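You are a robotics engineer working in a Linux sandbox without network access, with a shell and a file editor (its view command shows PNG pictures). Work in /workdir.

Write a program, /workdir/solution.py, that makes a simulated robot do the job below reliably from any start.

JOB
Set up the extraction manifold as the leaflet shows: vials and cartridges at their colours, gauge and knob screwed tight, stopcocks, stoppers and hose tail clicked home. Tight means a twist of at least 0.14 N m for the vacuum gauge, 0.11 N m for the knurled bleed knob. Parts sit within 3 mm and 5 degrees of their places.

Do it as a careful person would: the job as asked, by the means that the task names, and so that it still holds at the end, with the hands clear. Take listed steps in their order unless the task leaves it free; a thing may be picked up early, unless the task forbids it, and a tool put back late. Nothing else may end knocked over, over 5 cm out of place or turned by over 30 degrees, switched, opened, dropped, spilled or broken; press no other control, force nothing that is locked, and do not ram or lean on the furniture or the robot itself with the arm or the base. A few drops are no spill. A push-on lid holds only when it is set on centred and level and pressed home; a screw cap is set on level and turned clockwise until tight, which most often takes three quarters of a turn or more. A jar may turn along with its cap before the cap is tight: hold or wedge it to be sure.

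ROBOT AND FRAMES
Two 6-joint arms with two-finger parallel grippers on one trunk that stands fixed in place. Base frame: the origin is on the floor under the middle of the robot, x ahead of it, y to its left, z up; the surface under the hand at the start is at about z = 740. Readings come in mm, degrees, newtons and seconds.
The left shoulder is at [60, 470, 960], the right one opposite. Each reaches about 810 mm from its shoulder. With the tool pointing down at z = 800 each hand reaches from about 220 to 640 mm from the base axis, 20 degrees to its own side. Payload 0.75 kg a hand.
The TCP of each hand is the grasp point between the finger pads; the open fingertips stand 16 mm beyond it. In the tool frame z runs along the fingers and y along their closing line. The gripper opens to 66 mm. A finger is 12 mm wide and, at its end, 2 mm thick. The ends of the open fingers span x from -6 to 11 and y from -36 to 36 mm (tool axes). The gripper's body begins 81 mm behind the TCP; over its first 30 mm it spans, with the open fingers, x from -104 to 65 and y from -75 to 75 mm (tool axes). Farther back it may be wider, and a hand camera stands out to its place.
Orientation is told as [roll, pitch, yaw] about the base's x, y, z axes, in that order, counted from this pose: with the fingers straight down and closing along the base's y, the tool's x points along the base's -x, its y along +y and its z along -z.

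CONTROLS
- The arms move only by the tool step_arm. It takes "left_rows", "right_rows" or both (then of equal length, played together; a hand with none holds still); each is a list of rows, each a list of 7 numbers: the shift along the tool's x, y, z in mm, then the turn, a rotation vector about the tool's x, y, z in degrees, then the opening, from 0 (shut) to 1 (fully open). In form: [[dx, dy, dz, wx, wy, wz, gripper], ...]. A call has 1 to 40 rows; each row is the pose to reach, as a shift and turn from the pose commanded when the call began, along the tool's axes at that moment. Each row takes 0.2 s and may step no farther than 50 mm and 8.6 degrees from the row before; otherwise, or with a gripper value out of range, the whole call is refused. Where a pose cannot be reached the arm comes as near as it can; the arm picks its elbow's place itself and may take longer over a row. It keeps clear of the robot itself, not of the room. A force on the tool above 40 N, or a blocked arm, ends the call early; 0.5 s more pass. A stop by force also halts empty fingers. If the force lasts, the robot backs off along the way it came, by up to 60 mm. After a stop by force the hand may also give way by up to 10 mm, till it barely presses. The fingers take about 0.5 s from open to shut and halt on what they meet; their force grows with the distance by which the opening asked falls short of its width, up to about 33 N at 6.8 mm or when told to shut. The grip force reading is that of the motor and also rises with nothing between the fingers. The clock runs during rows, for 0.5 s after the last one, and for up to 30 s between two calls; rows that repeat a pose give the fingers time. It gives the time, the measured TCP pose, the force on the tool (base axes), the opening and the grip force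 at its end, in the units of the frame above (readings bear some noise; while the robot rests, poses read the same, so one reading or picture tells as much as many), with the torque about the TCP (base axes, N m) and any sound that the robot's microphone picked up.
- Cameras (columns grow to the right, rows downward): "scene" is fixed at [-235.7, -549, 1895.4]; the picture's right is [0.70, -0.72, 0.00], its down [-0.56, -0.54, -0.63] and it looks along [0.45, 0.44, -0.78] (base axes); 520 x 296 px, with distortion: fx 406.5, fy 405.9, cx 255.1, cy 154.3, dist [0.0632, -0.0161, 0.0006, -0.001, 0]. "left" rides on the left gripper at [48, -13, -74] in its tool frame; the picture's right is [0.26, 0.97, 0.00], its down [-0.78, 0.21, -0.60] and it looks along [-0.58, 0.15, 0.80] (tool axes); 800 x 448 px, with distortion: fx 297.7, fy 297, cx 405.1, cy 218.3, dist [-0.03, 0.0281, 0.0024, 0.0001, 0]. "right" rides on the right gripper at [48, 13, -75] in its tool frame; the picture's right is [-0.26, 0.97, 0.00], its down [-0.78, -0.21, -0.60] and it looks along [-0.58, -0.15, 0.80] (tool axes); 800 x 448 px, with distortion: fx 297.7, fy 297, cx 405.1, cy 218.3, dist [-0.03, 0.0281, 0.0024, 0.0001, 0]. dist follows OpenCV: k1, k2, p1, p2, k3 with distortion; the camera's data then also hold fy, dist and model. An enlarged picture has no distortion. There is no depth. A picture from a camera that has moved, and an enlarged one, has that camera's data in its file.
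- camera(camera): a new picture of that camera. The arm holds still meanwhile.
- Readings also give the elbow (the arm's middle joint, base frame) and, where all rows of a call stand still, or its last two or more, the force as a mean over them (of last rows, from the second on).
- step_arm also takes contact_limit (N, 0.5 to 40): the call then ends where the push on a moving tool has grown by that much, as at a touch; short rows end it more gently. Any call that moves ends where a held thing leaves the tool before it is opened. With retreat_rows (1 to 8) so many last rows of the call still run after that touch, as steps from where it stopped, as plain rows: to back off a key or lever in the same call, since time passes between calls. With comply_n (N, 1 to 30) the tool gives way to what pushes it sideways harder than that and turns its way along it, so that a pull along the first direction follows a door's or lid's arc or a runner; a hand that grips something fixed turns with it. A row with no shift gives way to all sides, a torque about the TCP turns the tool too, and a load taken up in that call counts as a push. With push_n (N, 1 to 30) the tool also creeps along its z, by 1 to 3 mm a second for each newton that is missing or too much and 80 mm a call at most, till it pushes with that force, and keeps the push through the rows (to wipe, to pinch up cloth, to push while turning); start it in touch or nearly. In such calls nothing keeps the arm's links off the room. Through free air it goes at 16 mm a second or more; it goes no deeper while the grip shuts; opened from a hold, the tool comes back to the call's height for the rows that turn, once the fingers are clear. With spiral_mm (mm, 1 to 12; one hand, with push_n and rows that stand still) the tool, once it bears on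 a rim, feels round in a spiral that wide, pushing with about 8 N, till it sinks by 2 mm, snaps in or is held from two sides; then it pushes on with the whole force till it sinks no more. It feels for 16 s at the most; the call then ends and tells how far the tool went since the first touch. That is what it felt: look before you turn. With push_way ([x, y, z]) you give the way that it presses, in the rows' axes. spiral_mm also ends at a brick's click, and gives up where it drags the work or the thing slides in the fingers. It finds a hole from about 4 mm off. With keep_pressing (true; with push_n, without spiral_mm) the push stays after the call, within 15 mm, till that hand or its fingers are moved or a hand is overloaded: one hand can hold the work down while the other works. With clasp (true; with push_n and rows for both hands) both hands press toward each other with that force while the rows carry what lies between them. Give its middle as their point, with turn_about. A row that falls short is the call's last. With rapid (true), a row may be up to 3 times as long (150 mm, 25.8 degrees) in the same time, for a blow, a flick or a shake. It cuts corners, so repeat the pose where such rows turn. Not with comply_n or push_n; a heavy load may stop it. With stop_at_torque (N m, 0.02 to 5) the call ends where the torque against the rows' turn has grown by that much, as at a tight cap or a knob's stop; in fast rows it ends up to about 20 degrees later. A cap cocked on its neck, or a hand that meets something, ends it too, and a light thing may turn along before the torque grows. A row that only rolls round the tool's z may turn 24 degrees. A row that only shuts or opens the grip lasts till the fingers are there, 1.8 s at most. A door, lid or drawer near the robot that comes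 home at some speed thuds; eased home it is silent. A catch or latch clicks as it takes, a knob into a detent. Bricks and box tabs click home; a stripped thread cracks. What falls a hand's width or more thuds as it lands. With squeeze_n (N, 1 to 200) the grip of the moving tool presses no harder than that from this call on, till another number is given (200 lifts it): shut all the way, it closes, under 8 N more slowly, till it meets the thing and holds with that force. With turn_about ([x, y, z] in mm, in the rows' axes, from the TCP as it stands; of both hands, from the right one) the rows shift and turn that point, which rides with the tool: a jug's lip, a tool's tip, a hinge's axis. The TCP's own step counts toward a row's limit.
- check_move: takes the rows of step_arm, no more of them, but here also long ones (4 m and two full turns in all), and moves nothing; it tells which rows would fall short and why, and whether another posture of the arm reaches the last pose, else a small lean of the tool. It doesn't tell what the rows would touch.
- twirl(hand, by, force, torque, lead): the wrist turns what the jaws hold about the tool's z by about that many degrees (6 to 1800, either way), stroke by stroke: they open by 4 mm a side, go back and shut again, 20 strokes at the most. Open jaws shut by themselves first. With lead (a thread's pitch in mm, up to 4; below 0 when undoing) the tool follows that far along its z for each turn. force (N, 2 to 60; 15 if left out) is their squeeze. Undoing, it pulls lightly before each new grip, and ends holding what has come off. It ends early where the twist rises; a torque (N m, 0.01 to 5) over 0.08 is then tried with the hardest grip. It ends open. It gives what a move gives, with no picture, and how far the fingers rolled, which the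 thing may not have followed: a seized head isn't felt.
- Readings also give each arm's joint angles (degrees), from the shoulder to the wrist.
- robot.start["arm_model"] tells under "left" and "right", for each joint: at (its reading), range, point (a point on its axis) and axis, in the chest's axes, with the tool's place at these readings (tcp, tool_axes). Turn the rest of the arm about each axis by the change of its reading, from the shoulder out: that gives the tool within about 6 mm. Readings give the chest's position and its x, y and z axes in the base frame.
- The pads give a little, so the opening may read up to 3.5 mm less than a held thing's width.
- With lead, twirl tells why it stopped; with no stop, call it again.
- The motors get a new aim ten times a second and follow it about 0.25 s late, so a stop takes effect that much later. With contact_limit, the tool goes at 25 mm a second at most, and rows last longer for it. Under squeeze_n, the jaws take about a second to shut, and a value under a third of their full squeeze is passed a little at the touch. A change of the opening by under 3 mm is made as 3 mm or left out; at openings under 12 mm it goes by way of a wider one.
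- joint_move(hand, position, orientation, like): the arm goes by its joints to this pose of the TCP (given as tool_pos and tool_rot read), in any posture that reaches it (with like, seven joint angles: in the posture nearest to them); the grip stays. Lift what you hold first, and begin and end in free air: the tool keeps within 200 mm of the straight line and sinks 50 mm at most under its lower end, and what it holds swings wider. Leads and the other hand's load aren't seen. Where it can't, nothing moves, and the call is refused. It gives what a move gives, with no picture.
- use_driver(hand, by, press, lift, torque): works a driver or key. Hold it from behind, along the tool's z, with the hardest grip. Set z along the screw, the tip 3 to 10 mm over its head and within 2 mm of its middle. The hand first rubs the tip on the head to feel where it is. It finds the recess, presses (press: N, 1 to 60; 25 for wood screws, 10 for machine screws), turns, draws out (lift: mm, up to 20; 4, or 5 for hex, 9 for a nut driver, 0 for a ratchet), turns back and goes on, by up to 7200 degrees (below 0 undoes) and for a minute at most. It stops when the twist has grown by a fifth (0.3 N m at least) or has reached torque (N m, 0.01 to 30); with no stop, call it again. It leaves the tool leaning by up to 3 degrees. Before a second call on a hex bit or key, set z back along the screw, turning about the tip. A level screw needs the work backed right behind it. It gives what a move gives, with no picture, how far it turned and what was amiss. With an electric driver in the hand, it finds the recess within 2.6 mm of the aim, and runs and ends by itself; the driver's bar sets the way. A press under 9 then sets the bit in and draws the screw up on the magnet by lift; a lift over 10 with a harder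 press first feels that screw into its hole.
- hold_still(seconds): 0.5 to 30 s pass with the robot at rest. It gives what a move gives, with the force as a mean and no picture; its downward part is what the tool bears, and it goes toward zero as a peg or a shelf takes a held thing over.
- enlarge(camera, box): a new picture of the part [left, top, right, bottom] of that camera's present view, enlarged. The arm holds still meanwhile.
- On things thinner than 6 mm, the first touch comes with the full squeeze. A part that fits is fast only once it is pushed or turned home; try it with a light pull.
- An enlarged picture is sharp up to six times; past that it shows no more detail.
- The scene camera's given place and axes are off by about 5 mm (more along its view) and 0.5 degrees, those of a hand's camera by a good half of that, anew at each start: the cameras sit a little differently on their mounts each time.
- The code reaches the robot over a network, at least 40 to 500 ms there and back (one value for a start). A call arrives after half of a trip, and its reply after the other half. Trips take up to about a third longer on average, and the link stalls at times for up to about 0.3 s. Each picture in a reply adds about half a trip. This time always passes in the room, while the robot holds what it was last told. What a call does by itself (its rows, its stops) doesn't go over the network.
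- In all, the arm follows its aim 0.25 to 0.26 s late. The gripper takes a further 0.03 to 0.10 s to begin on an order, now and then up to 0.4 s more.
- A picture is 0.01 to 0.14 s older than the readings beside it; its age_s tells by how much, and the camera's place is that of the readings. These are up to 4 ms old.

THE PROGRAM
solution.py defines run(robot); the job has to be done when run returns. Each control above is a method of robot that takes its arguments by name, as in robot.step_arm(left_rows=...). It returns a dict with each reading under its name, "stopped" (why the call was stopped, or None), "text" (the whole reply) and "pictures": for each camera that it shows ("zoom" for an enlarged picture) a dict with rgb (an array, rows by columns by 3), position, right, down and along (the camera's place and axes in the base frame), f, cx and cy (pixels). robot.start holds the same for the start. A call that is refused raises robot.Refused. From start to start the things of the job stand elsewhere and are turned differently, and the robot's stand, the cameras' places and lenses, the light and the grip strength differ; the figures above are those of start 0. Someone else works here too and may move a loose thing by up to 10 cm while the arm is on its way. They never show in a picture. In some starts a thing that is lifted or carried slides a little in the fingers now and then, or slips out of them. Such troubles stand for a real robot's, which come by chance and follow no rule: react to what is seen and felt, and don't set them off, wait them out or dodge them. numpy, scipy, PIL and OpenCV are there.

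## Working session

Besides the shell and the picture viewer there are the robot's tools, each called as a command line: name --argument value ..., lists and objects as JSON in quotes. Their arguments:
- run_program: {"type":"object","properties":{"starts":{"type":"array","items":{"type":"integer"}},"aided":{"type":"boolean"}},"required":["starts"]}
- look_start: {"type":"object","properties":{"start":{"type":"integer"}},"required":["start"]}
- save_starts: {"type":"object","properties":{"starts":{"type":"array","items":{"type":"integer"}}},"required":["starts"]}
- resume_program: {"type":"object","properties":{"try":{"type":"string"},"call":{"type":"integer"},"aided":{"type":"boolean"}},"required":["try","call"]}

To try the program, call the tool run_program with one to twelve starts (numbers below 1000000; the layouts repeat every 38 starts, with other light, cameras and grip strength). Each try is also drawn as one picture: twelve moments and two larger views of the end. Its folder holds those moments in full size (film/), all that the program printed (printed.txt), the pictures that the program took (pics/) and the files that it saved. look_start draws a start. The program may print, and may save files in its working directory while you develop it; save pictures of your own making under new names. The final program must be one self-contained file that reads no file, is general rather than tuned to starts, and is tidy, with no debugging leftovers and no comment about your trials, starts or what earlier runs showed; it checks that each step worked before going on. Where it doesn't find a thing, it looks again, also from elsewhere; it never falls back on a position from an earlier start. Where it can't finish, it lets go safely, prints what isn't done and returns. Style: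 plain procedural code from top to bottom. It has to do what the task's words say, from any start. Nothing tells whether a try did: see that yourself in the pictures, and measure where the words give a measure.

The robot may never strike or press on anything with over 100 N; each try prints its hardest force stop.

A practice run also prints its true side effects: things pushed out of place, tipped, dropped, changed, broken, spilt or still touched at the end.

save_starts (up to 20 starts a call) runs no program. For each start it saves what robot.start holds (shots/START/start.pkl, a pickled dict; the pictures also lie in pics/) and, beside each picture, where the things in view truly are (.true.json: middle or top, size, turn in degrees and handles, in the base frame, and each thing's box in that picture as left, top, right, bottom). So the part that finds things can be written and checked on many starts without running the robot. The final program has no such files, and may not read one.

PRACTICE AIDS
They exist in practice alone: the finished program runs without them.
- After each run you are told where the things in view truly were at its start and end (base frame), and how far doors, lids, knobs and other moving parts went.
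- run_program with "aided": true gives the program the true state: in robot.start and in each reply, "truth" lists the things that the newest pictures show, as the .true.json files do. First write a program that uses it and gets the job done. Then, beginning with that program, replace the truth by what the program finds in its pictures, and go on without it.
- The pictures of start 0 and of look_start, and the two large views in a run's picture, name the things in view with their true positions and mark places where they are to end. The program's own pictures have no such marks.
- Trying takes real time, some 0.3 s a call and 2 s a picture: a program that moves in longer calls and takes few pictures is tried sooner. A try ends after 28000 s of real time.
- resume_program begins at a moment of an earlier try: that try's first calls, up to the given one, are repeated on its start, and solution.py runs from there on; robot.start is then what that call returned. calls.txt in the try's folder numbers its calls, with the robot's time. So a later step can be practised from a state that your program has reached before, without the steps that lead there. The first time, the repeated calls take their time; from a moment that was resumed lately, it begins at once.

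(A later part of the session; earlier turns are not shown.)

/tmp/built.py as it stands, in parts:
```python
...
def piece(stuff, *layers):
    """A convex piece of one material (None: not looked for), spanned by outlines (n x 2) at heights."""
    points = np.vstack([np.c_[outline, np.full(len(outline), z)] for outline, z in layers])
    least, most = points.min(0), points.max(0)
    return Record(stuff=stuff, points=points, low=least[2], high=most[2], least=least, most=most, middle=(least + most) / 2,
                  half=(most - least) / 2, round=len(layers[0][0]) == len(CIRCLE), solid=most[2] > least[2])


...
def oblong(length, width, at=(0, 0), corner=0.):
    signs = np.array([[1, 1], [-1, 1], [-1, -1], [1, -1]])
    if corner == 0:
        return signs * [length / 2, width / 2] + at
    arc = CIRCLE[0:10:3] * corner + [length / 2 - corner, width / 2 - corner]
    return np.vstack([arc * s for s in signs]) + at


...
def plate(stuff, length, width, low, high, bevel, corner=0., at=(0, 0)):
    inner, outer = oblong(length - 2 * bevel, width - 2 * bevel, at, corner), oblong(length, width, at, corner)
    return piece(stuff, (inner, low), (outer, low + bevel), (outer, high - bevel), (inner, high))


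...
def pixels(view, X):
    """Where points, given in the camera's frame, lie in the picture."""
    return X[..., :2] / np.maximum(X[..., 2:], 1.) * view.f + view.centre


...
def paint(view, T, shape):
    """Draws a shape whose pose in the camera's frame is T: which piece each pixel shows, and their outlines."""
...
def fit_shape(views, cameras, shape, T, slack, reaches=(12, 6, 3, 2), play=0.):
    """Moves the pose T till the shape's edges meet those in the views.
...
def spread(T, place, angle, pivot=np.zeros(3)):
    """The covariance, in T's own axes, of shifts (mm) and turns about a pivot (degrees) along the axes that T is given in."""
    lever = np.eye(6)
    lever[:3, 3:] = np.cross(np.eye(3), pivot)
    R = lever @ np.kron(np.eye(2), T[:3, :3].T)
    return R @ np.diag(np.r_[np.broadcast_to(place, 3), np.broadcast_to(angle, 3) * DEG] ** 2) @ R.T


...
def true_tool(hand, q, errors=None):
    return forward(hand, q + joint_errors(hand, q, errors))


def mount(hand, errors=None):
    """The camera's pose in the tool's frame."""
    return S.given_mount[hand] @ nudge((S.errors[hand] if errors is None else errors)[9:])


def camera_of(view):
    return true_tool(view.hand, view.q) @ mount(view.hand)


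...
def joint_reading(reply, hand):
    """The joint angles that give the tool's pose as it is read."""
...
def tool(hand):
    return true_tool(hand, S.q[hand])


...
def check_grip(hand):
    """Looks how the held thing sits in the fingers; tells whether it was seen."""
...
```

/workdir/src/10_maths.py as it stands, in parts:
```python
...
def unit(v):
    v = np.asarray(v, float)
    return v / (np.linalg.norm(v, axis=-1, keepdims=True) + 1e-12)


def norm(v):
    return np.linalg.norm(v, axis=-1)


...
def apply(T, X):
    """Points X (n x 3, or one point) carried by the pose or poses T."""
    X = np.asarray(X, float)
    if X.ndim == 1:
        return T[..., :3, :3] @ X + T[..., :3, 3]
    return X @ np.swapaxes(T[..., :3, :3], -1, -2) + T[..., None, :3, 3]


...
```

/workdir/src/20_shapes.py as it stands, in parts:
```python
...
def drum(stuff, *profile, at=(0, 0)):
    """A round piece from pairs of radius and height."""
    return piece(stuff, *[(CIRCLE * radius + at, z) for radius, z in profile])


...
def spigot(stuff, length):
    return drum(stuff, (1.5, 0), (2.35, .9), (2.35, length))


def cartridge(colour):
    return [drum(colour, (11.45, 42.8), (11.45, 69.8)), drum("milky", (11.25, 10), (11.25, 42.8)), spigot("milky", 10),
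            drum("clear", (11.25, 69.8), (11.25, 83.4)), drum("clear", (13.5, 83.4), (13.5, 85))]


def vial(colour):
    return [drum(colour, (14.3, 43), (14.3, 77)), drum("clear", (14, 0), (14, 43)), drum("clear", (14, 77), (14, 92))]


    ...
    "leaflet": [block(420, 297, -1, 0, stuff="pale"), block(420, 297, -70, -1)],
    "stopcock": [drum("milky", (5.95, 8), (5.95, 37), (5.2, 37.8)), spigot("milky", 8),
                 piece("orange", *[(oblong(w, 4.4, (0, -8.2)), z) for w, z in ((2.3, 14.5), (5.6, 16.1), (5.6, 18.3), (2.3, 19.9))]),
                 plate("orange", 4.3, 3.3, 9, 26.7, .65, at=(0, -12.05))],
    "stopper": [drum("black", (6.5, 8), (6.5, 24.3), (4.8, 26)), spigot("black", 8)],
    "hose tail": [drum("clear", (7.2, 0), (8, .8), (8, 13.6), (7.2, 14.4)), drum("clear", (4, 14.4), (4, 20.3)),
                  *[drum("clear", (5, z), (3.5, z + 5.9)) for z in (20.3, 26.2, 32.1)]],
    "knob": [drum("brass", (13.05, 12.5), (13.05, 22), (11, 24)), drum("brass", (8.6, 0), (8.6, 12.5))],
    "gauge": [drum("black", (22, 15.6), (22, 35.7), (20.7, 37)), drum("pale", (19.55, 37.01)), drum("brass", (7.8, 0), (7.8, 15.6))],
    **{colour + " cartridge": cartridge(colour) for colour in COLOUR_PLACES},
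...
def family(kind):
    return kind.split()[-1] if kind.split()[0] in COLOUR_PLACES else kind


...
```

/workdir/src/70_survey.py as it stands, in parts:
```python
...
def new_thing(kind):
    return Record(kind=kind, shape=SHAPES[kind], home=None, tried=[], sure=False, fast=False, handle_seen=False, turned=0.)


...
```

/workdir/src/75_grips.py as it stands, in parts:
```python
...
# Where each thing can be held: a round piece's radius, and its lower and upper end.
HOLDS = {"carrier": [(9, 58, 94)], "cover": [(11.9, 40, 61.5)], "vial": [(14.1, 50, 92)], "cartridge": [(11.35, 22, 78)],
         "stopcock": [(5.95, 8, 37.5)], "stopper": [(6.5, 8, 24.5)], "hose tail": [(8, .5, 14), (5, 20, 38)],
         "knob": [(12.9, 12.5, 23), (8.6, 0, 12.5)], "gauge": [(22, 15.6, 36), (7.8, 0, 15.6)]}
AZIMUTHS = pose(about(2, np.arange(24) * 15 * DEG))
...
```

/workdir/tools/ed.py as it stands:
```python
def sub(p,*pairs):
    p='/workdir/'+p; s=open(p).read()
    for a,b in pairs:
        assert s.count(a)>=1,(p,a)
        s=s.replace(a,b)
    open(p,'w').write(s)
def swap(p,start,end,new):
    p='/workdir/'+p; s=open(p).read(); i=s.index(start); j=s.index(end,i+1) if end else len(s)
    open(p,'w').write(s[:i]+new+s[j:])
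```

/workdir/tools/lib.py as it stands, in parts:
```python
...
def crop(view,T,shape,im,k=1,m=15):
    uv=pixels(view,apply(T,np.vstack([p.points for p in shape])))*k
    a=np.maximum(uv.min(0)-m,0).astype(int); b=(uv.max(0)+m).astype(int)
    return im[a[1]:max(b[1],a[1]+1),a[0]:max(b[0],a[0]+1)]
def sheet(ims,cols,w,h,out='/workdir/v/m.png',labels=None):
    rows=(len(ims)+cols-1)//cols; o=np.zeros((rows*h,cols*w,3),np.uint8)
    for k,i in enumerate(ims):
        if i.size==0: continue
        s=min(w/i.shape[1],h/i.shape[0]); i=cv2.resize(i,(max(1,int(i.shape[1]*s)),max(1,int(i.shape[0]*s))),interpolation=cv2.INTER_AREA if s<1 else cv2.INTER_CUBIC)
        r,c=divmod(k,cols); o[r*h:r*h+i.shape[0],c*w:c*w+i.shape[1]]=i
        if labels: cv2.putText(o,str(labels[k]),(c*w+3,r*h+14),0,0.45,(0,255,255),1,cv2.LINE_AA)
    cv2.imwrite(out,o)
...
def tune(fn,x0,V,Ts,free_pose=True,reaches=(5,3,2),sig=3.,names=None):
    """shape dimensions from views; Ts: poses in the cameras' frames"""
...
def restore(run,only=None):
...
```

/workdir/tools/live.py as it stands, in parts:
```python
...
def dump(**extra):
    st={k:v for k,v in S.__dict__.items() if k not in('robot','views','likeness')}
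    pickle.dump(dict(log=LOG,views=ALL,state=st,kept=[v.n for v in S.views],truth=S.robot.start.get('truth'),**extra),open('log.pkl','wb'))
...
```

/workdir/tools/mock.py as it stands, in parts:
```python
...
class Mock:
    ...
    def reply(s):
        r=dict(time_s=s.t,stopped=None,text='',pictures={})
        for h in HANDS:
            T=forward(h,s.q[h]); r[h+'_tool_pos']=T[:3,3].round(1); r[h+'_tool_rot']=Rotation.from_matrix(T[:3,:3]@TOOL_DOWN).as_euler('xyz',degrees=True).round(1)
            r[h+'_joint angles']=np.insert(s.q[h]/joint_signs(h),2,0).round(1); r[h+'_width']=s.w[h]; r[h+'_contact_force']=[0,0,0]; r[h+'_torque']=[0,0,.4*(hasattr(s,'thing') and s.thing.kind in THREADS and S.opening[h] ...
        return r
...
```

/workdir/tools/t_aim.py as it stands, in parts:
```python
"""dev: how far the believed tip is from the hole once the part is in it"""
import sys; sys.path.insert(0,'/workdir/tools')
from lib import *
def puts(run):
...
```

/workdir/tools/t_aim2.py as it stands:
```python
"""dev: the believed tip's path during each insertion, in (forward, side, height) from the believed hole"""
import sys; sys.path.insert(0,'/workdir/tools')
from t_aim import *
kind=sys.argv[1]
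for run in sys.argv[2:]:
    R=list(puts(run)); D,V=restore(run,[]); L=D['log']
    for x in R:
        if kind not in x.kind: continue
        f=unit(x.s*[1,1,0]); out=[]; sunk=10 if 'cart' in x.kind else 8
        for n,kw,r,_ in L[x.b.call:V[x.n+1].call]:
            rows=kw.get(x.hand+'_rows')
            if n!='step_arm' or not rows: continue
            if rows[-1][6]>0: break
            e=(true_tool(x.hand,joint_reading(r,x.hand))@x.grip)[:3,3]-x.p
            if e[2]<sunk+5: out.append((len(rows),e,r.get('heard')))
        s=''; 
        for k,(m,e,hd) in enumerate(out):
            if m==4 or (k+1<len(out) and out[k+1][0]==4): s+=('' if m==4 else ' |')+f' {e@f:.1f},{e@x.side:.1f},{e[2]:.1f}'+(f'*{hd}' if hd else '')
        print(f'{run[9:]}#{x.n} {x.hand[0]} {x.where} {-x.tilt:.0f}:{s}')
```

```bash
cd /workdir; python - <<'EOF'
import sys; sys.path.insert(0,'tools')
from ed import *
swap('src/20_shapes.py','def cartridge(colour)','def vial(','''def cartridge(colour):
    return [drum(colour, (11.2, 44), (11.2, 70)), drum("milky", (3, 10), (11, 12.5), (11, 44)), spigot("milky", 10),
            drum("clear", (11, 70), (11, 83.8)), drum("clear", (13.5, 83.8), (13.5, 85))]


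''')
sub('src/75_grips.py',('"cartridge": [(11.35, 22, 78)]','"cartridge": [(11.1, 22, 78)]'))
EOF
cat > tools/t_aim3.py <<'EOF'
"""dev: as t_aim, with the held part fitted anew and the plate tied to the joint readings"""
import sys; sys.path.insert(0,'/workdir/tools')
from t_aim import *
import lib
ECHO[0]=False; rows=[]
for run in sys.argv[2:]:
    R=[x for x in puts(run) if sys.argv[1] in x.kind]; D,V=restore(run,[x.a.n for x in R]); L=D['log']
    for x in R:
        h=x.hand; q=joint_reading([l[2] for l in L[:x.b.call] if h+'_tool_pos' in l[2]][-1],h)
        p=apply(true_tool(h,q)@inv(true_tool(h,x.b.q)),x.p)
        lib.take_view=lambda *a:V[x.a.n]; th=new_thing(x.kind); th.T=np.eye(4); S.held[h]=Record(thing=th,grip=x.a.held[1]); check_grip(h); check_grip(h)
        e=(x.tool@S.held[h].grip)[:3,3]-p; f=unit(x.s*[1,1,0])
        rows.append((family(x.kind),x.tilt,f'{run[:3]}/{run[9:]:2} #{x.n:3} {h[0]} {family(x.kind):9} {x.where:5} tilt{-x.tilt:4.0f} | fwd {e@f:5.1f} z {e[2]:5.1f} side {e@x.side:5.1f} | along {e@x.s:5.1f} perp {e@x.up:5.1f}'))
for r in sorted(rows): print(r[2])
EOF
python tools/t_aim3.py '' 023_start0 023_start8 023_start3 023_start14 | grep -v "#[ 1]\(6\|7\|8\|9\|0\)4 r cart"
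```

```text
023/8  # 54 r cartridge tray  tilt  59 | fwd   0.7 z   0.5 side  -0.6 | along   0.3 perp   0.8
023/14 # 62 l cartridge cover tilt  40 | fwd   1.3 z   1.6 side   0.0 | along  -0.1 perp   2.1
023/8  #118 l cartridge cover tilt  40 | fwd   0.6 z   0.6 side   0.7 | along   0.1 perp   0.8
023/8  #158 l cartridge cover tilt  31 | fwd  -1.6 z   0.6 side   0.6 | along  -1.6 perp  -0.7
023/8  #139 l cartridge cover tilt  30 | fwd  -0.2 z   1.8 side   0.9 | along  -1.4 perp   1.1
023/8  #153 r cartridge tray  tilt  30 | fwd   0.2 z  -0.1 side   0.3 | along   0.2 perp   0.1
023/0  # 93 r cartridge cover tilt  20 | fwd   2.3 z   1.6 side  -1.7 | along   0.2 perp   2.8
023/14 # 42 l cartridge cover tilt  20 | fwd   0.6 z   0.1 side  -0.0 | along   0.3 perp   0.5
023/14 # 57 l cartridge cover tilt  18 | fwd   0.5 z   1.6 side   0.8 | along  -0.9 perp   1.4
023/14 # 47 r cartridge tray  tilt  10 | fwd   0.3 z   0.1 side   0.1 | along   0.0 perp   0.3
023/14 # 52 l cartridge cover tilt  10 | fwd  -0.5 z   1.1 side  -0.4 | along  -1.2 perp   0.1
023/8  #148 l cartridge cover tilt   9 | fwd   1.7 z   3.4 side   0.4 | along  -2.1 perp   3.2
023/8  #167 l cartridge cover tilt   6 | fwd  -0.9 z   0.3 side   0.7 | along  -0.7 perp  -0.6
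023/8  #127 l cartridge cover tilt  -2 | fwd  -0.7 z   0.2 side   0.3 | along  -0.5 perp  -0.5
023/8  #134 r cartridge tray  tilt -40 | fwd  -0.3 z  -0.6 side  -0.0 | along   0.5 perp  -0.3
023/8  # 41 l stopcock  cover tilt  74 | fwd  -0.4 z   2.9 side   0.3 | along  -0.9 perp   2.8
023/0  # 73 l stopcock  cover tilt  73 | fwd  -1.2 z  -3.0 side   0.2 | along  -0.7 perp  -3.1
023/14 # 37 l stopcock  cover tilt  70 | fwd   0.2 z  -0.3 side  -0.8 | along   0.3 perp  -0.2
023/3  # 83 r stopcock  cover tilt  61 | fwd  -1.3 z   1.7 side   0.2 | along  -1.7 perp   1.2
023/8  # 15 r stopcock  cover tilt  52 | fwd  -0.7 z  -0.5 side  -0.1 | along  -0.4 perp  -0.8
023/0  # 24 r stopcock  cover tilt  42 | fwd  -1.7 z   2.1 side  -0.1 | along  -2.6 perp   0.7
023/3  # 17 r stopcock  cover tilt  42 | fwd   1.5 z  -0.2 side   0.6 | along   1.3 perp   0.7
023/0  # 17 r stopcock  cover tilt  40 | fwd  -0.8 z   1.5 side  -0.3 | along  -1.6 perp   0.6
023/14 # 24 l stopcock  cover tilt  39 | fwd   0.5 z  -0.0 side   0.5 | along   0.4 perp   0.3
023/3  # 10 r stopcock  cover tilt  39 | fwd   1.9 z   0.6 side   1.4 | along   1.1 perp   1.6
023/8  # 34 l stopcock  cover tilt  37 | fwd  -0.7 z   0.0 side  -0.0 | along  -0.6 perp  -0.4
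023/8  # 27 l stopcock  cover tilt  31 | fwd  -0.1 z   0.8 side   0.6 | along  -0.6 perp   0.5
023/0  # 36 l stopcock  cover tilt  31 | fwd  -0.3 z  -0.0 side  -0.0 | along  -0.2 perp  -0.3
023/14 # 10 l stopcock  cover tilt  30 | fwd  -0.2 z  -0.3 side   0.9 | along   0.1 perp  -0.4
023/14 # 17 l stopcock  cover tilt  20 | fwd  -1.1 z   1.1 side   0.1 | along  -1.6 perp  -0.1
023/0  # 82 l stopcock  cover tilt  11 | fwd   0.5 z   0.6 side   0.3 | along  -0.2 perp   0.8
023/8  # 22 r stopcock  tray  tilt  10 | fwd   0.4 z   1.5 side   1.0 | along  -1.1 perp   1.1
023/3  # 88 l stopcock  cover tilt   0 | fwd   1.2 z   0.1 side   0.9 | along   0.4 perp   1.1
023/8  # 46 l stopcock  cover tilt  -0 | fwd   0.8 z   1.2 side   0.0 | along  -0.7 perp   1.2
023/0  # 31 r stopcock  tray  tilt  -1 | fwd  -0.5 z   3.9 side  -0.3 | along  -3.8 perp   1.2
023/0  # 51 r stopcock  tray  tilt -38 | fwd   1.6 z   1.5 side   2.4 | along  -1.3 perp   1.8
```

```bash
cd /workdir; grep -n "plate cover" runs/023_start8/notes.txt | sed -n '8,16p' | cut -c1-120; sed -n '95,233p' src/50_find.py
```

```text
132:286   plate cover 0.83 276 [ 0.27 -0.41 -0.18  0.02  0.12  0.04] sd [0.05 0.1  0.1  0.06]
162:344   plate cover 0.90 157 [-1.77 -1.34  0.32 -0.22  0.02 -0.05] sd [0.22 0.22 0.09 0.28]
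189:399   plate cover 0.95 313 [ 0.72  1.55 -1.03  0.09  0.12 -0.11] sd [0.07 0.08 0.14 0.03]
212:446   plate cover 0.44 30 [ 0.92  2.6   0.63 -0.32 -0.22 -0.02] sd [31.55 23.59 20.83 27.93]
213:446   plate cover 0.51 27 [-3.09  1.49  1.63 -0.29 -0.14  0.14] sd [22.26 15.79 14.08  5.71]
245:525   plate cover 0.30 21 [ 0.59  1.76  0.55 -0.33 -0.19 -0.56] sd [29.18 21.43 19.4  22.94]
246:525   plate cover 0.26 16 [-0.78  1.1   0.9  -0.3  -0.15 -0.54] sd [25.03 18.1  14.69  7.24]
269:583   plate cover 0.21 9 [-0.    1.59  0.72 -0.32 -0.18 -0.49] sd [  31.62   31.59   31.58 1355.84]
270:583   plate cover 0.00 1 [-0.    0.    0.44 -0.32 -0.2   0.  ] sd [  31.62   31.62   31.62 1802.5 ]


def within(thing, spots, margin):
    """Which spots (... x 2) lie over a thing, or within the margin of it."""
    X = np.vstack([p.points for p in thing.shape])
    X = X @ (level(0, 0, 0, -yaw_of(thing.T)) @ thing.T)[:3, :3].T
    local = (spots - thing.T[:2, 3]) @ about(2, yaw_of(thing.T))[:2, :2]
    return ((local > X.min(0)[:2] - margin) & (local < X.max(0)[:2] + margin)).all(-1)


def views_of(point, views, count, but=(), axis=np.zeros(3)):
    """The views that show a point best, across an axis and from directions as unlike as can be."""
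    rated = []
    for view in views:
        camera = camera_of(view)
        X = apply(inv(camera), point)
        around = pixels(view, X + np.c_[CIRCLE[::6] * 12, np.zeros(6)])
        if X[2] > 50 and not look_up(view.hidden, around, 1).any():
            line = np.linspace(point, camera[:3, 3], 40)[3:]
            if all(distance_to(t, line).min() > 2 for t in S.things if not any(t is b for b in but)):
                sight = unit(point - camera[:3, 3])
                rated.append([min(view.f / norm(X), 5) ** .7 * (1.02 - dot(sight, axis) ** 2), sight, view])
    chosen, best = [], max([r[0] for r in rated], default=0)
    rated = [r for r in rated if r[0] > .25 * best]
    while rated and len(chosen) < count:
        _, sight, view = rated.pop(int(np.argmax([r[0] for r in rated])))
        chosen.append(view)
        for r in rated:
            r[0] *= min(1, .4 + angle_between(r[1], sight))
    return chosen


def agreement(view, T, shape):
    """How well the colours inside a shape's outline suit its materials, each of which counts alike."""
    labels, outlines = paint(view, T, shape)
    v, u = np.nonzero(labels)
    shown = view.hidden[v, u] == 0
    stuffs = np.array([0] + [STUFF[o[0]] for o in outlines])[labels[v, u]][shown]
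    codes = colour_codes(view.rgb[v, u][shown])
    marks = []
    for k in set(stuffs) - {STUFF["clear"]}:
        suited = suits(view.hand, codes[stuffs == k], k, STUFF["ground"])
        if list(STUFF)[k] in COLOUR_PLACES:  # a label may hide a part of the band
            suited = np.sort(suited)[len(suited) // 3:]
        marks.append((min(1, 4 * (stuffs == k).mean()), suited.mean()))
    return sum(w * m for w, m in marks) / sum(w for w, _ in marks) if marks else .6


HANDLE = np.array([(x, y, z) for x in (-1.2, 1.2) for y in (-11.3, -12.8) for z in (11, 15, 19, 23, 25)])


def find_handle(views, cameras, T):
    """The turn about its axis that puts a stopcock's handle where the views show it, and how plainly they show it."""
    rolls = np.arange(-36, 36) * 5 * DEG
    poses, shown = T @ pose(about(2, rolls)), 0
    for view, camera in zip(views, cameras):
        orange = look_up(material_map(view, "orange"), pixels(view, apply(inv(camera) @ poses, HANDLE)), 0)
        sight = unit(apply(inv(poses), camera[:3, 3])[:, None] - HANDLE)
        line = HANDLE + sight * np.arange(4, 40, 3)[:, None, None, None]
        behind = ((norm(line[..., :2]) < 6.3) & (line[..., 2] < 38)).any(0)
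        shown = shown + np.where(behind | (orange == 0), 0, orange / 255 - .3).mean(1)
    best = (shown - .06 * abs(rolls)).argmax()
    return rolls[best], shown[best]


def with_handle(fitter, views, cameras, kind, T):
    """The fit that a fitter gives from the pose T; for a stopcock, begun anew if the handle shows elsewhere."""
    fit = fitter(T)
    if kind == "stopcock":
        roll, shown = find_handle(views, cameras, fit.T)
        if abs(roll) > 11 * DEG:
            fit = fitter(T @ pose(about(2, roll + gap(T, fit.T)[5])))
            roll, shown = find_handle(views, cameras, fit.T)
        fit.handle_seen = shown > .25 and abs(roll) < 11 * DEG
        note("  handle", roll / DEG, shown, np.sqrt(np.linalg.inv(fit.firmness + np.diag([1, 1, 1, 1e3, 1e3, 1]))[5, 5]) / DEG)
    return fit


def fit_part(kind, T, views, place=(6, 6, 1), angle=(4, 4, 15), any_roll=True):
    """Fits a part to views, and rates the fit from 0 to 1."""
    cameras = [camera_of(v) for v in views]
    middle = EZ * HEIGHT[kind] / 2
    scale = max(v.f / norm(apply(T, middle) - C[:3, 3]) for v, C in zip(views, cameras))
    first = np.clip(np.max(place) * scale, 4, 40)
    reaches = np.geomspace(first, 2, 2 + int(np.log2(first / 2)))

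    def fitter(start):
        return fit_shape(views, cameras, SHAPES[kind], start, spread(start, place, angle, middle), reaches, .5)

    fit = with_handle(fitter, views, cameras, kind, T) if any_roll else fitter(T)
    colours = np.mean([agreement(v, inv(C) @ fit.T, SHAPES[kind]) for v, C in zip(views, cameras)])
    fit.rating = fit.share * np.clip(.4 + colours, 0, 1)
    return fit


def supports(region, everywhere):
    """The levels that a part may rest on in a region: height, whether it has holes, its extent, and a test of spots."""
    plates = [t for t in S.things if t.kind in PLATES or t.kind == "leaflet"]
    tops = {"tray": TRAY_TOP, **({"cover": COVER_TOP, "chamber": BLOCK_TOP} if everywhere else {})}
    levels = [(TABLE, False, region, lambda spots: ~np.any([within(t, spots, 0) for t in plates], 0))]
    for t in plates:
        low, high = bounds(t)
        extent = np.array([np.maximum(low[:2] - 4, region[0]), np.minimum(high[:2] + 4, region[1])])
        if t.kind in tops and (extent[1] > extent[0] + 4).all():
            levels.append((t.T[2, 3] + tops[t.kind], t.kind == "tray", extent, lambda spots, t=t: within(t, spots, 2)))
    return levels


def seek_part(kind, views, region, but=(), everywhere=False, tries=5, maps=None):
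    """Fits of a part to the views, best first, at places that no other known part takes."""
    others = [t for t in S.things if t.kind in RESTS and not any(t is b for b in but)]
    guesses, maps = [], {} if maps is None else maps
    for height, holed, extent, over in supports(region, everywhere):
        spots = np.indices(np.ceil((extent[1] - extent[0]) / 2).astype(int)).T * 2 + extent[0]
        allowed = over(spots) & ~np.any([np.zeros(spots.shape[:2], bool), *[within(t, spots, 3) for t in others]], 0)
        for mode in RESTS[kind]:
            if holed or not mode.sunk:
                yaws = [0] if mode.round else np.arange(24) * 15 * DEG
                for x, y, yaw, score in vote(views, part_probes(kind, mode, height), extent, 2, yaws, PART_COUNTS[kind] + 2, 20, allowed, maps):
                    guesses.append((score, mode, height, x, y, yaw))
    places, fits = [], []
    for score, mode, height, x, y, yaw in sorted(guesses, key=lambda g: -g[0]):
        first = next((p for p in places if np.hypot(p[0] - x, p[1] - y) < 20), None)
        if first is None and len(places) < tries:
            first = x, y, score
            places.append(first)
        if first is None or score < max(.45, first[2] - .3):
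            continue
        start = level(x, y, height, yaw) @ mode.T
        shown = views_of(apply(start, [0, 0, HEIGHT[kind] / 2]), views, 3, but, start[:3, 2] * (HEIGHT[kind] > 50))
        for half_turn in (0,) if mode.round or family(kind) not in ("hose tail", "stopper", "knob") else (0, np.pi):
            if shown:
                start = level(x, y, height, yaw + half_turn) @ mode.T
                fit = fit_part(kind, start, shown, any_roll=False)
                fit.rating *= np.exp(-(angle_between(fit.T[2, :3], start[2, :3]) / .4) ** 2)
                fit.rating *= .85 if mode.name == "inverted" else 1
                fit.mode, fit.height, fit.score, fit.views = mode, height, score, shown
                fits.append(fit)
    return sorted(fits, key=lambda f: -f.rating)
```

```bash
cd /workdir; cat > tools/t_cock2.py <<'EOF'
import sys; sys.path.insert(0,'/workdir/tools')
from lib import *
ECHO[0]=False
data=[]; kind=sys.argv[1]
for run in sys.argv[2:]:
    D,V=restore(run,[]); use=[]
    for v,w in zip(V[:-1],V[1:]):
        if v.held and w.held and kind in v.held[0] and v.f>600: use.append((v.n,v.held[0],inv(mount(v.hand))@w.held[1],'hand'))
        elif not v.held and kind in v.tag and v.f>800 and not w.held:
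            c=[(k,inv(camera_of(v))@T) for k,T in w.T.values() if k==v.tag]
            c=min(c,key=lambda x:norm(pixels(v,apply(x[1],[0,0,HEIGHT[x[0]]/2]))-[400,224]))
            use.append((v.n,v.tag,c[1],'free'))
    D,V=restore(run,[u[0] for u in use])
    for n,k,T,how in use:
        v=V[n]; f=fit_shape([v],[np.eye(4)],SHAPES[k],T,spread(T,3,2),(6,3,2))
        if f.share>.6 and f.counts[0]>100:
            h=run+v.hand; data.append((v,k,f.T,how,S.likeness[v.hand],S.gain[v.hand],h,camera_of(v)))
for d in data: d[0].hand=d[6]
pickle.dump(data,open('/tmp/part.pkl','wb')); print(len(data),sum(d[3]=='hand' for d in data))
EOF
python tools/t_cock2.py stopcock 023_start0 023_start8 023_start14; cat > /tmp/e.py <<'EOF'
import sys; sys.path.insert(0,'/workdir/tools')
from lib import *
data=pickle.load(open('/tmp/part.pkl','rb')); S.likeness={d[6]:d[4] for d in data}; S.gain={d[6]:d[5] for d in data}
ims=[]; lab=[]
def key(d): return apply(inv(d[2]),[0,0,0])
ds=sorted([d for d in data if norm(key(d))<150],key=lambda d:np.arctan2(abs(key(d)[0]),-key(d)[1]))
for d in ds[::max(1,len(ds)//12)][:12]:
    v,k,T=d[:3]; sh=SHAPES[k]
    K=4; im=cv2.resize(v.rgb[...,::-1],None,fx=K,fy=K,interpolation=cv2.INTER_CUBIC); im=cv2.convertScaleAbs(im,alpha=1.3)
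    for _,_,uv in paint(v,T,sh)[1]: cv2.polylines(im,[np.rint(((uv+.5)*K-.5)*16).astype(np.int32)],True,(0,255,0),1,cv2.LINE_AA,4)
    ims.append(crop(v,T,sh,im,K,10)); lab.append(f'{d[6][9:]} {v.n} {d[3]}')
sheet(ims,6,266,440,labels=lab)
EOF
python /tmp/e.py
```

```text
74 31
```

View /workdir/v/m.png

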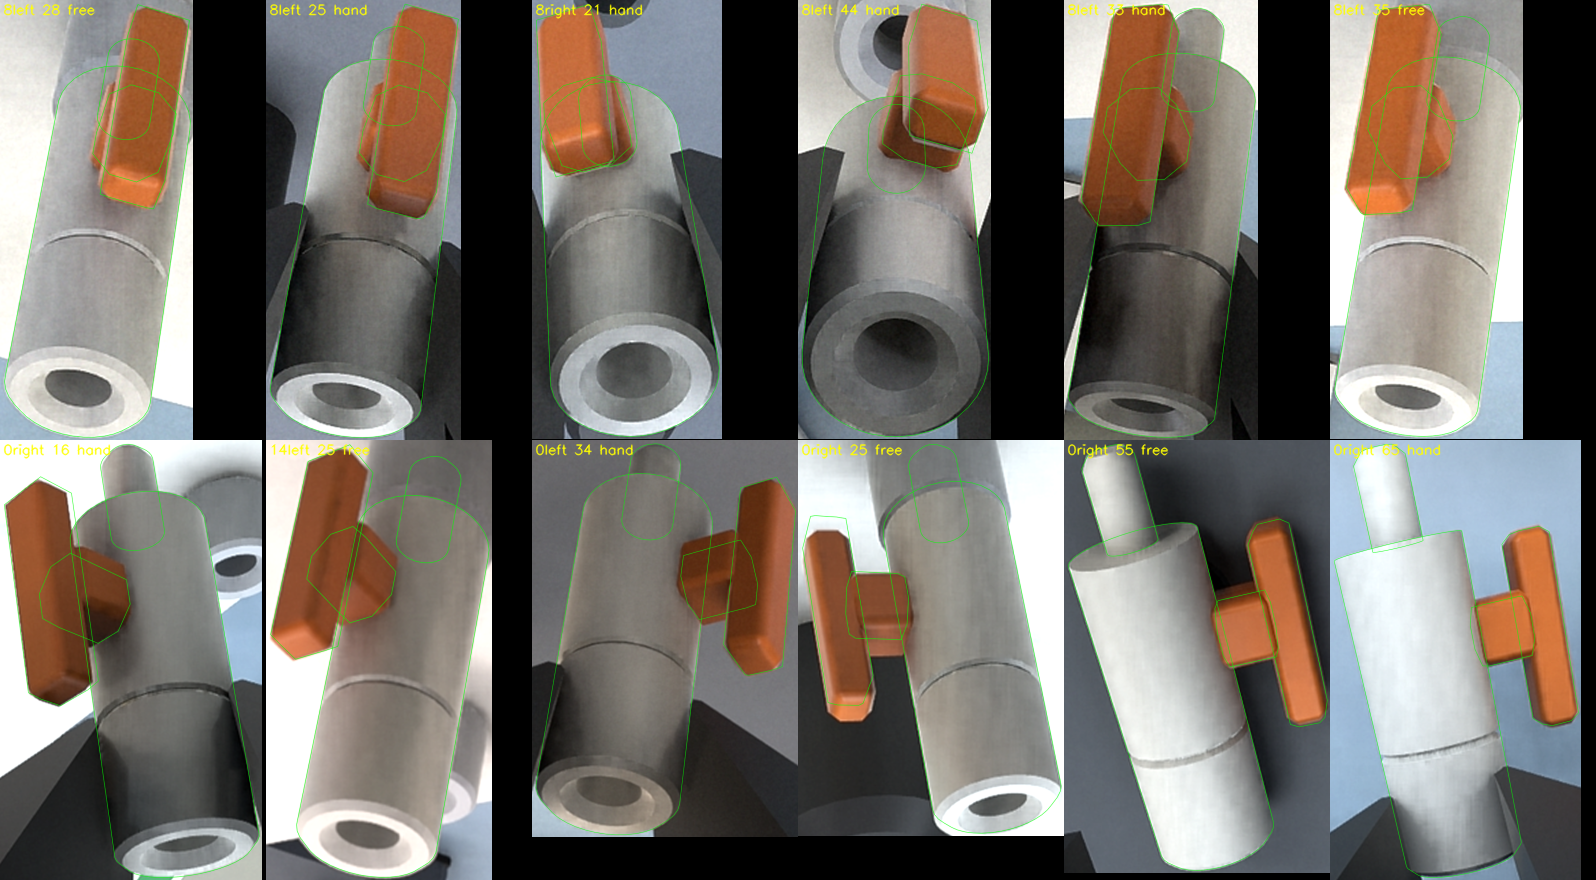

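```bash
cd /workdir; cat > /tmp/d.py <<'EOF'
import sys; sys.path.insert(0,'/workdir/tools')
from lib import *
data=pickle.load(open('/tmp/part.pkl','rb')); S.likeness={d[6]:d[4] for d in data}; S.gain={d[6]:d[5] for d in data}
def fn(x):
    r,top,hw,hlo,hhi,hb,w,t,lo,hi,y,b=x
    return [drum("milky",(r,8),(r,top-.8),(r-.8,top)),spigot("milky",8),
      piece("orange",*[(oblong(ww,4.6,(0,-8.3)),z) for ww,z in((hw-2*hb,hlo),(hw,hlo+hb),(hw,hhi-hb),(hw-2*hb,hhi))]),
      plate("orange",w,t,lo,hi,b,at=(0,-y))]
x0=[5.95,37.8,6.2,14,20.5,.8,4.2,3.2,8.7,26.5,12.05,.65]
for how in ('hand','free'):
  for run in ('start0','start8','start14'):
    ds=[d for d in data if run in d[6] and how in d[3]]
    if len(ds)>2: print(how,run,len(ds),end=' '); tune(fn,x0,[d[0] for d in ds],[d[2] for d in ds],reaches=(9,6,4,3,3,2),sig=.7)
EOF
python /tmp/d.py | sed 's/+-.*res/res/'
```

```text
hand start0 11 tuned [ 6.01 38.17  5.94 14.21 20.11  0.87  4.01  3.43  9.11 27.3  12.29  0.73] res 0.21 1923
hand start8 12 tuned [ 5.98 38.03  5.86 14.04 19.9   0.97  4.55  3.04  9.04 27.07 12.38  0.8 ] res 0.24 1772
hand start14 8 tuned [ 6.   38.08  5.66 14.16 19.99  0.74  4.09  3.21  9.1  27.12 12.29  0.64] res 0.22 1291
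free start0 21 tuned [ 6.04 38.19  5.87 14.02 20.15  0.94  3.92  3.55  9.02 27.01 12.17  0.69] res 0.16 2954
free start8 11 tuned [ 6.1  38.57  5.94 14.32 19.98  0.63  4.49  3.4   9.13 27.05 12.31  0.53] res 0.15 1531
free start14 11 tuned [ 6.11 38.54  5.8  14.18 20.07  0.75  4.11  3.52  8.95 27.22 12.3   0.7 ] res 0.17 1572
```

```bash
cd /workdir; python - <<'EOF'
import sys; sys.path.insert(0,'tools')
from ed import *
swap('src/20_shapes.py','    "stopcock": [drum("milky"','    "stopper":','''    "stopcock": [drum("milky", (6, 8), (6, 37.3), (5.2, 38.1)), spigot("milky", 8), plate("orange", 5.9, 6, 14.1, 20, .8, at=(0, -8.8)),
                 plate("orange", 4.1, 3.4, 9.05, 27.1, .7, at=(0, -12.28))],
''')
sub('src/75_grips.py',('"stopcock": [(5.95, 8, 37.5)]','"stopcock": [(6, 8, 37.5)]'))
EOF
cat > /tmp/d.py <<'EOF'
import sys; sys.path.insert(0,'/workdir/tools')
from lib import *
data=pickle.load(open('/tmp/part.pkl','rb')); S.likeness={d[6]:d[4] for d in data}; S.gain={d[6]:d[5] for d in data}
kind=sys.argv[1]
fn,x0={'stopper':(lambda x:[drum('black',(x[0]-x[4],8),(x[0],8+x[4]),(x[0],x[1]),(x[2],26)),drum('black',(x[3]-.85,0),(x[3],.9),(x[3],8))],[6.5,24.3,4.8,2.35,.3]),
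 'knob':(lambda x:[drum('brass',(x[0]-x[5],x[1]),(x[0],x[1]+x[5]),(x[0],x[2]),(x[3],24)),drum('brass',(x[4]-x[6],0),(x[4],x[6]),(x[4],x[1]))],[13.05,12.5,22,11,8.6,.3,.3]),
 'gauge':(lambda x:[drum('black',(22-x[5],x[0]),(22,x[0]+x[5]),(22,x[1]),(x[2],x[6])),drum('pale',(x[3],x[6]+.01)),drum('brass',(x[4],0),(x[4],x[0]))],[15.6,35.7,20.7,19.55,7.8,.3,37]),
 'hose':(lambda x:[drum("clear",(x[0]-.8,0),(x[0],.8),(x[0],x[1]-.8),(x[0]-.8,x[1])),drum("clear",(x[2],x[1]),(x[2],x[3])),*[drum("clear",(x[4],x[3]+k*(38-x[3])/3),(x[5],x[3]+(k+1)*(38-x[3])/3)) for k in range(3)]],[8,14.4,4,20.3,5,3.5])}[kind]
for how in ('hand','free'):
  for run in sorted({d[6] for d in data})+['']:
    ds=[d for d in data if run in d[6] and how in d[3]]
    if len(ds)>3: print(how,run,len(ds),end=' '); tune(fn,x0,[d[0] for d in ds],[d[2] for d in ds],reaches=(9,6,4,3,3,2),sig=.7)
EOF
for k in stopper knob gauge hose; do echo $k; python tools/t_cock2.py $k 022_start{1,5,8,14,3,7,12,21} 023_start{7,21}; python /tmp/d.py $k | sed 's/+-.*res/res/'; done
```

```text
stopper
14 10
hand 022_start8left 4 tuned [ 6.47 24.43  4.96  2.4   0.02] res 0.06 436
hand  10 tuned [ 6.46 24.43  4.95  2.38  0.04] res 0.1 1078
free  4 tuned [ 6.37 24.44  4.81  2.44  0.24] res 0.06 357
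knob
66 12
hand 022_start21right 4 tuned [13.26 12.18 21.14 12.48  9.06  0.65  0.43] res 0.34 476
hand 023_start21right 4 tuned [12.94 11.92 22.   12.01  8.97  0.52  0.59] res 0.1 521
hand  12 tuned [13.12 11.74 23.   12.1   8.99  0.92  0.53] res 0.16 1554
free 022_start21right 8 tuned [12.9  13.   23.16 12.07  8.76  0.8   1.43] res 0.26 1046
free 022_start7left 37 tuned [13.11 13.18 22.69 11.66  9.07  0.98  0.1 ] res 1.32 5042
free 023_start7left 8 tuned [13.22 12.82 21.66 11.    8.6   0.62  0.3 ] res 1.54 1205
free  54 tuned [12.92 13.   23.19 12.16  8.77  0.87  1.45] res 1.25 7634
gauge
36 14
hand 023_start21right 10 tuned [15.5  35.59 20.12 19.53  8.29  0.06 36.92] res 0.14 2405
hand  14 tuned [15.51 35.59 20.44 19.52  8.22  0.06 36.94] res 0.14 3432
free 022_start21right 13 tuned [16.3  36.38 20.54 19.55  7.34 -0.   37.69] res 0.09 4159
free 023_start21right 6 tuned [15.61 35.82 20.66 19.55  8.23  0.13 37.12] res 0.09 1862
free  22 tuned [16.4  36.55 20.57 19.55  7.28  0.06 37.85] res 0.09 6913
hose
11 4
hand  4 tuned [ 8.01 14.27  4.21 20.41  5.01  3.48] res 0.14 452
free  7 tuned [ 7.83 14.97  4.04 20.67  5.    3.46] res 0.45 748
```

```bash
cd /workdir; cat > tools/partsheet.py <<'EOF'
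import sys; sys.path.insert(0,'/workdir/tools')
from lib import *
data=pickle.load(open('/tmp/part.pkl','rb')); S.likeness={d[6]:d[4] for d in data}; S.gain={d[6]:d[5] for d in data}
ims=[]; lab=[]
def key(d): return unit(apply(inv(d[2]),[0,0,15]))[2]
ds=[]
for d in sorted(data,key=key):
    if not ds or key(d)-key(ds[-1])>float(sys.argv[1]): ds.append(d)
for d in ds[:12]:
    v,k,T=d[:3]; sh=SHAPES[k]; T=fit_shape([v],[np.eye(4)],sh,T,spread(T,3,2),(9,6,3,2)).T
    K=3; im=cv2.resize(v.rgb[...,::-1],None,fx=K,fy=K,interpolation=cv2.INTER_CUBIC); im=cv2.convertScaleAbs(im,alpha=1.3)
    for _,_,uv in paint(v,T,sh)[1]: cv2.polylines(im,[np.rint(((uv+.5)*K-.5)*16).astype(np.int32)],True,(0,255,0),1,cv2.LINE_AA,4)
    ims.append(crop(v,T,sh,im,K,30)); lab.append(f'{d[6][9:]} {v.n} {d[3]}')
sheet(ims,4,390,330,labels=lab)
EOF
python tools/t_cock2.py knob 022_start{1,5,8,14,3,7,12,21} 023_start{7,21}; python tools/partsheet.py .04
```

```text
66 12
```

View /workdir/v/m.png

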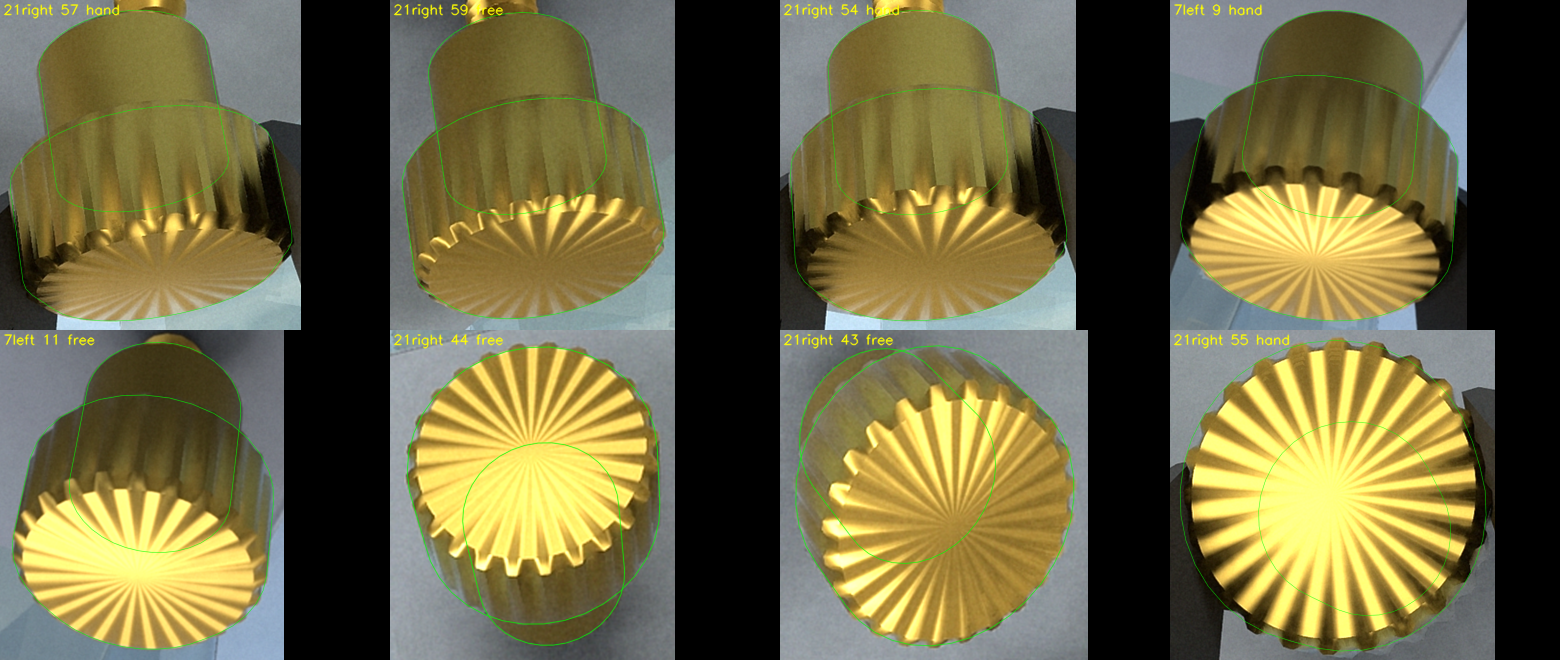

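```bash
cd /workdir; python - <<'EOF'
import sys; sys.path.insert(0,'tools')
from ed import *
sub('src/20_shapes.py',('''"knob": [drum("brass", (13.05, 12.5), (13.05, 22), (11, 24)), drum("brass", (8.6, 0), (8.6, 12.5))],''','''"knob": [drum("brass", (12.2, 12), (13, 12.8), (13, 22.9), (12, 24)), drum("brass", (8.4, 0), (8.95, .55), (8.95, 12))],'''),
('drum("brass", (7.8, 0), (7.8, 15.6))','drum("brass", (8.1, 0), (8.1, 15.6))'),('(6.5, 8), (6.5, 24.3), (4.8, 26)','(6.47, 8), (6.47, 24.45), (4.95, 26)'))
sub('src/75_grips.py',('(8.6, 0, 12.5)','(8.9, 0, 12)'),('(7.8, 0, 15.6)','(8, 0, 15.6)'))
EOF
python tools/t_aim2.py cart 023_start0 023_start8 023_start14 | grep cover | cut -c1-330; grep -h -B3 -A3 "heard: pop" runs/023_start{8,14}/notes.txt | cut -c1-110 | sed 's/  */ /g' | head -60
```

```text
0#93 r cover 20: | -0.1,-0.1,13.8 0.3,0.2,11.1 0.4,0.4,11.1 0.2,0.4,11.1 | 2.0,0.1,13.4 3.0,-0.3,4.7 2.1,-0.0,2.2*pop 3.2,0.3,1.2 3.3,0.2,1.2
8#118 l cover 40: | -0.2,0.1,14.1 -0.3,-0.2,10.3 -0.2,-0.1,10.2 -0.3,-0.1,10.1 | 1.5,-0.2,12.7 2.9,-1.0,8.0 3.0,-0.7,5.9 3.1,-0.4,5.4 3.1,-0.5,0.7
8#127 l cover -2: | -0.1,0.4,12.6 -0.2,-0.2,5.0*pop 1.7,0.1,1.8 1.7,-0.0,1.6 1.6,-0.0,1.3
8#139 l cover 30: | -0.2,-0.2,12.9 2.0,-0.6,8.8 1.9,-0.6,8.5 -0.3,-0.1,3.0*pop 2.2,-0.5,2.1 2.3,-0.6,1.8 2.2,-0.7,1.6
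8#148 l cover 9: | 0.5,-0.1,14.0 -0.2,-0.2,5.1 3.5,-0.3,2.7 3.4,-0.4,2.6 3.3,-0.3,2.5
8#158 l cover 31: | 0.0,-0.5,13.5 1.8,-0.7,8.8 0.8,-0.2,5.6*pop 1.1,-0.1,0.9 1.3,-0.0,0.8 1.6,-0.2,0.5
8#167 l cover 6: | 0.1,-0.3,13.6 2.1,-0.3,8.4 2.0,-0.6,6.3 1.6,-0.7,4.4 2.5,-0.6,3.5 2.3,-0.4,3.4 1.8,-0.3,3.3
14#42 l cover 20: | 0.5,-0.8,13.1 1.6,-0.1,6.4 1.6,0.2,3.9 1.2,0.1,0.5
14#52 l cover 10: | 0.2,0.8,13.7 0.2,-0.2,9.3 0.9,0.3,8.6 0.1,-1.9,3.5*pop 1.2,0.0,0.5
14#57 l cover 18: | 0.1,-0.5,13.8 -0.5,0.3,11.2 -0.4,0.4,11.1 -0.3,0.3,11.1 | -1.5,0.1,12.5 -2.0,1.1,11.2 -1.9,1.0,11.2 -1.9,1.0,11.1 | 1.2,-0.4,13.5 0.8,1.7,11.1 2.3,0.3,6.7 2.2,0.7,4.4 2.6,0.9,1.4 2.7,1.1,1.3 2.7,1.1,1.3 2.8,1.4,1.3
14#62 l cover 40: | 0.4,-0.3,13.8 0.4,1.4,10.1 0.8,1.2,10.0 0.7,1.3,9.9 | -1.2,0.8,12.3 -1.7,2.2,11.6 -1.5,2.2,11.6 -1.4,2.1,11.5 | 2.1,-0.5,13.9 3.2,0.2,6.9 3.3,-0.1,4.2 4.1,0.3,1.7 4.2,0.4,1.7 4.3,0.3,1.6
946 plate cover 0.97 344 [-0.1 0.04 1.16 0.24 0.17 0.41] sd [0.11 0.07 0.17 0.04]
950 arrive [ 0.73 -1.48 0.91]
952 arrive [0.29 0.34 0.89]
954 >> 529 step_arm heard: pop
954 sink 0 [-0.09 0.3 4.98] [2.0, -1.2, 4.7] 20.50
955 sink 0 [ 1.59 -0.73 1.82] [5.8, -4.9, 10.5] 20.50
956 sink 5 [ 1.58 -0.62 1.62] [3.6, -2.8, 13.5] 20.50
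--
1050 arrive [-0.06 -0.26 0.58]
1051 sink 0 [ 1.81 -0.97 8.85] [1.7, -0.4, 6.5] 20.30
1053 sink 5 [ 1.75 -0.89 8.54] [2.7, -1.4, 8.2] 20.30
1054 >> 583 step_arm heard: pop
1054 sink 10 [-0.08 0.29 2.97] [3.6, -1.5, 8.0] 20.30
1056 sink 0 [ 1.86 -1.28 2.12] [1.7, -0.4, 8.3] 20.30
1057 sink 5 [ 1.98 -1.26 1.81] [1.6, -0.3, 9.9] 20.30
--
1231 arrive [-0.63 1.05 -1.19]
1232 arrive [-0.35 -0.33 -0. ]
1234 sink 0 [ 1.79 -0.83 8.8 ] [3.0, 0.9, 7.7] 20.30
1235 >> 689 step_arm heard: pop
1235 sink 0 [ 0.69 -0.49 5.56] [1.1, -0.9, 5.5] 20.30
1237 sink 0 [ 0.82 -0.77 0.91] [1.9, -0.1, 7.8] 20.30
1238 sink 0 [ 0.94 -0.93 0.82] [1.0, 0.1, 7.5] 20.30
--
584 arrive [-0.83 0.2 -0.21]
586 sink 0 [-0.09 0.26 9.31] [1.2, -1.6, 14.9] 20.50
588 sink 0 [0.7 0.71 8.57] [0.9, 0.5, 9.9] 20.50
589 >> 262 step_arm heard: pop
589 sink 5 [-1.68 0.98 3.51] [0.5, 1.0, 1.7] 20.50
591 sink 0 [0.56 1.07 0.52] [1.9, -0.5, 7.8] 20.50
597 refit yellow cartridge 0.90 0.90 218 [ 0.64 1.5 -0.01] [ 0.48 -0.04 -0.27] [ 0. 0.01 1. 897.8
```

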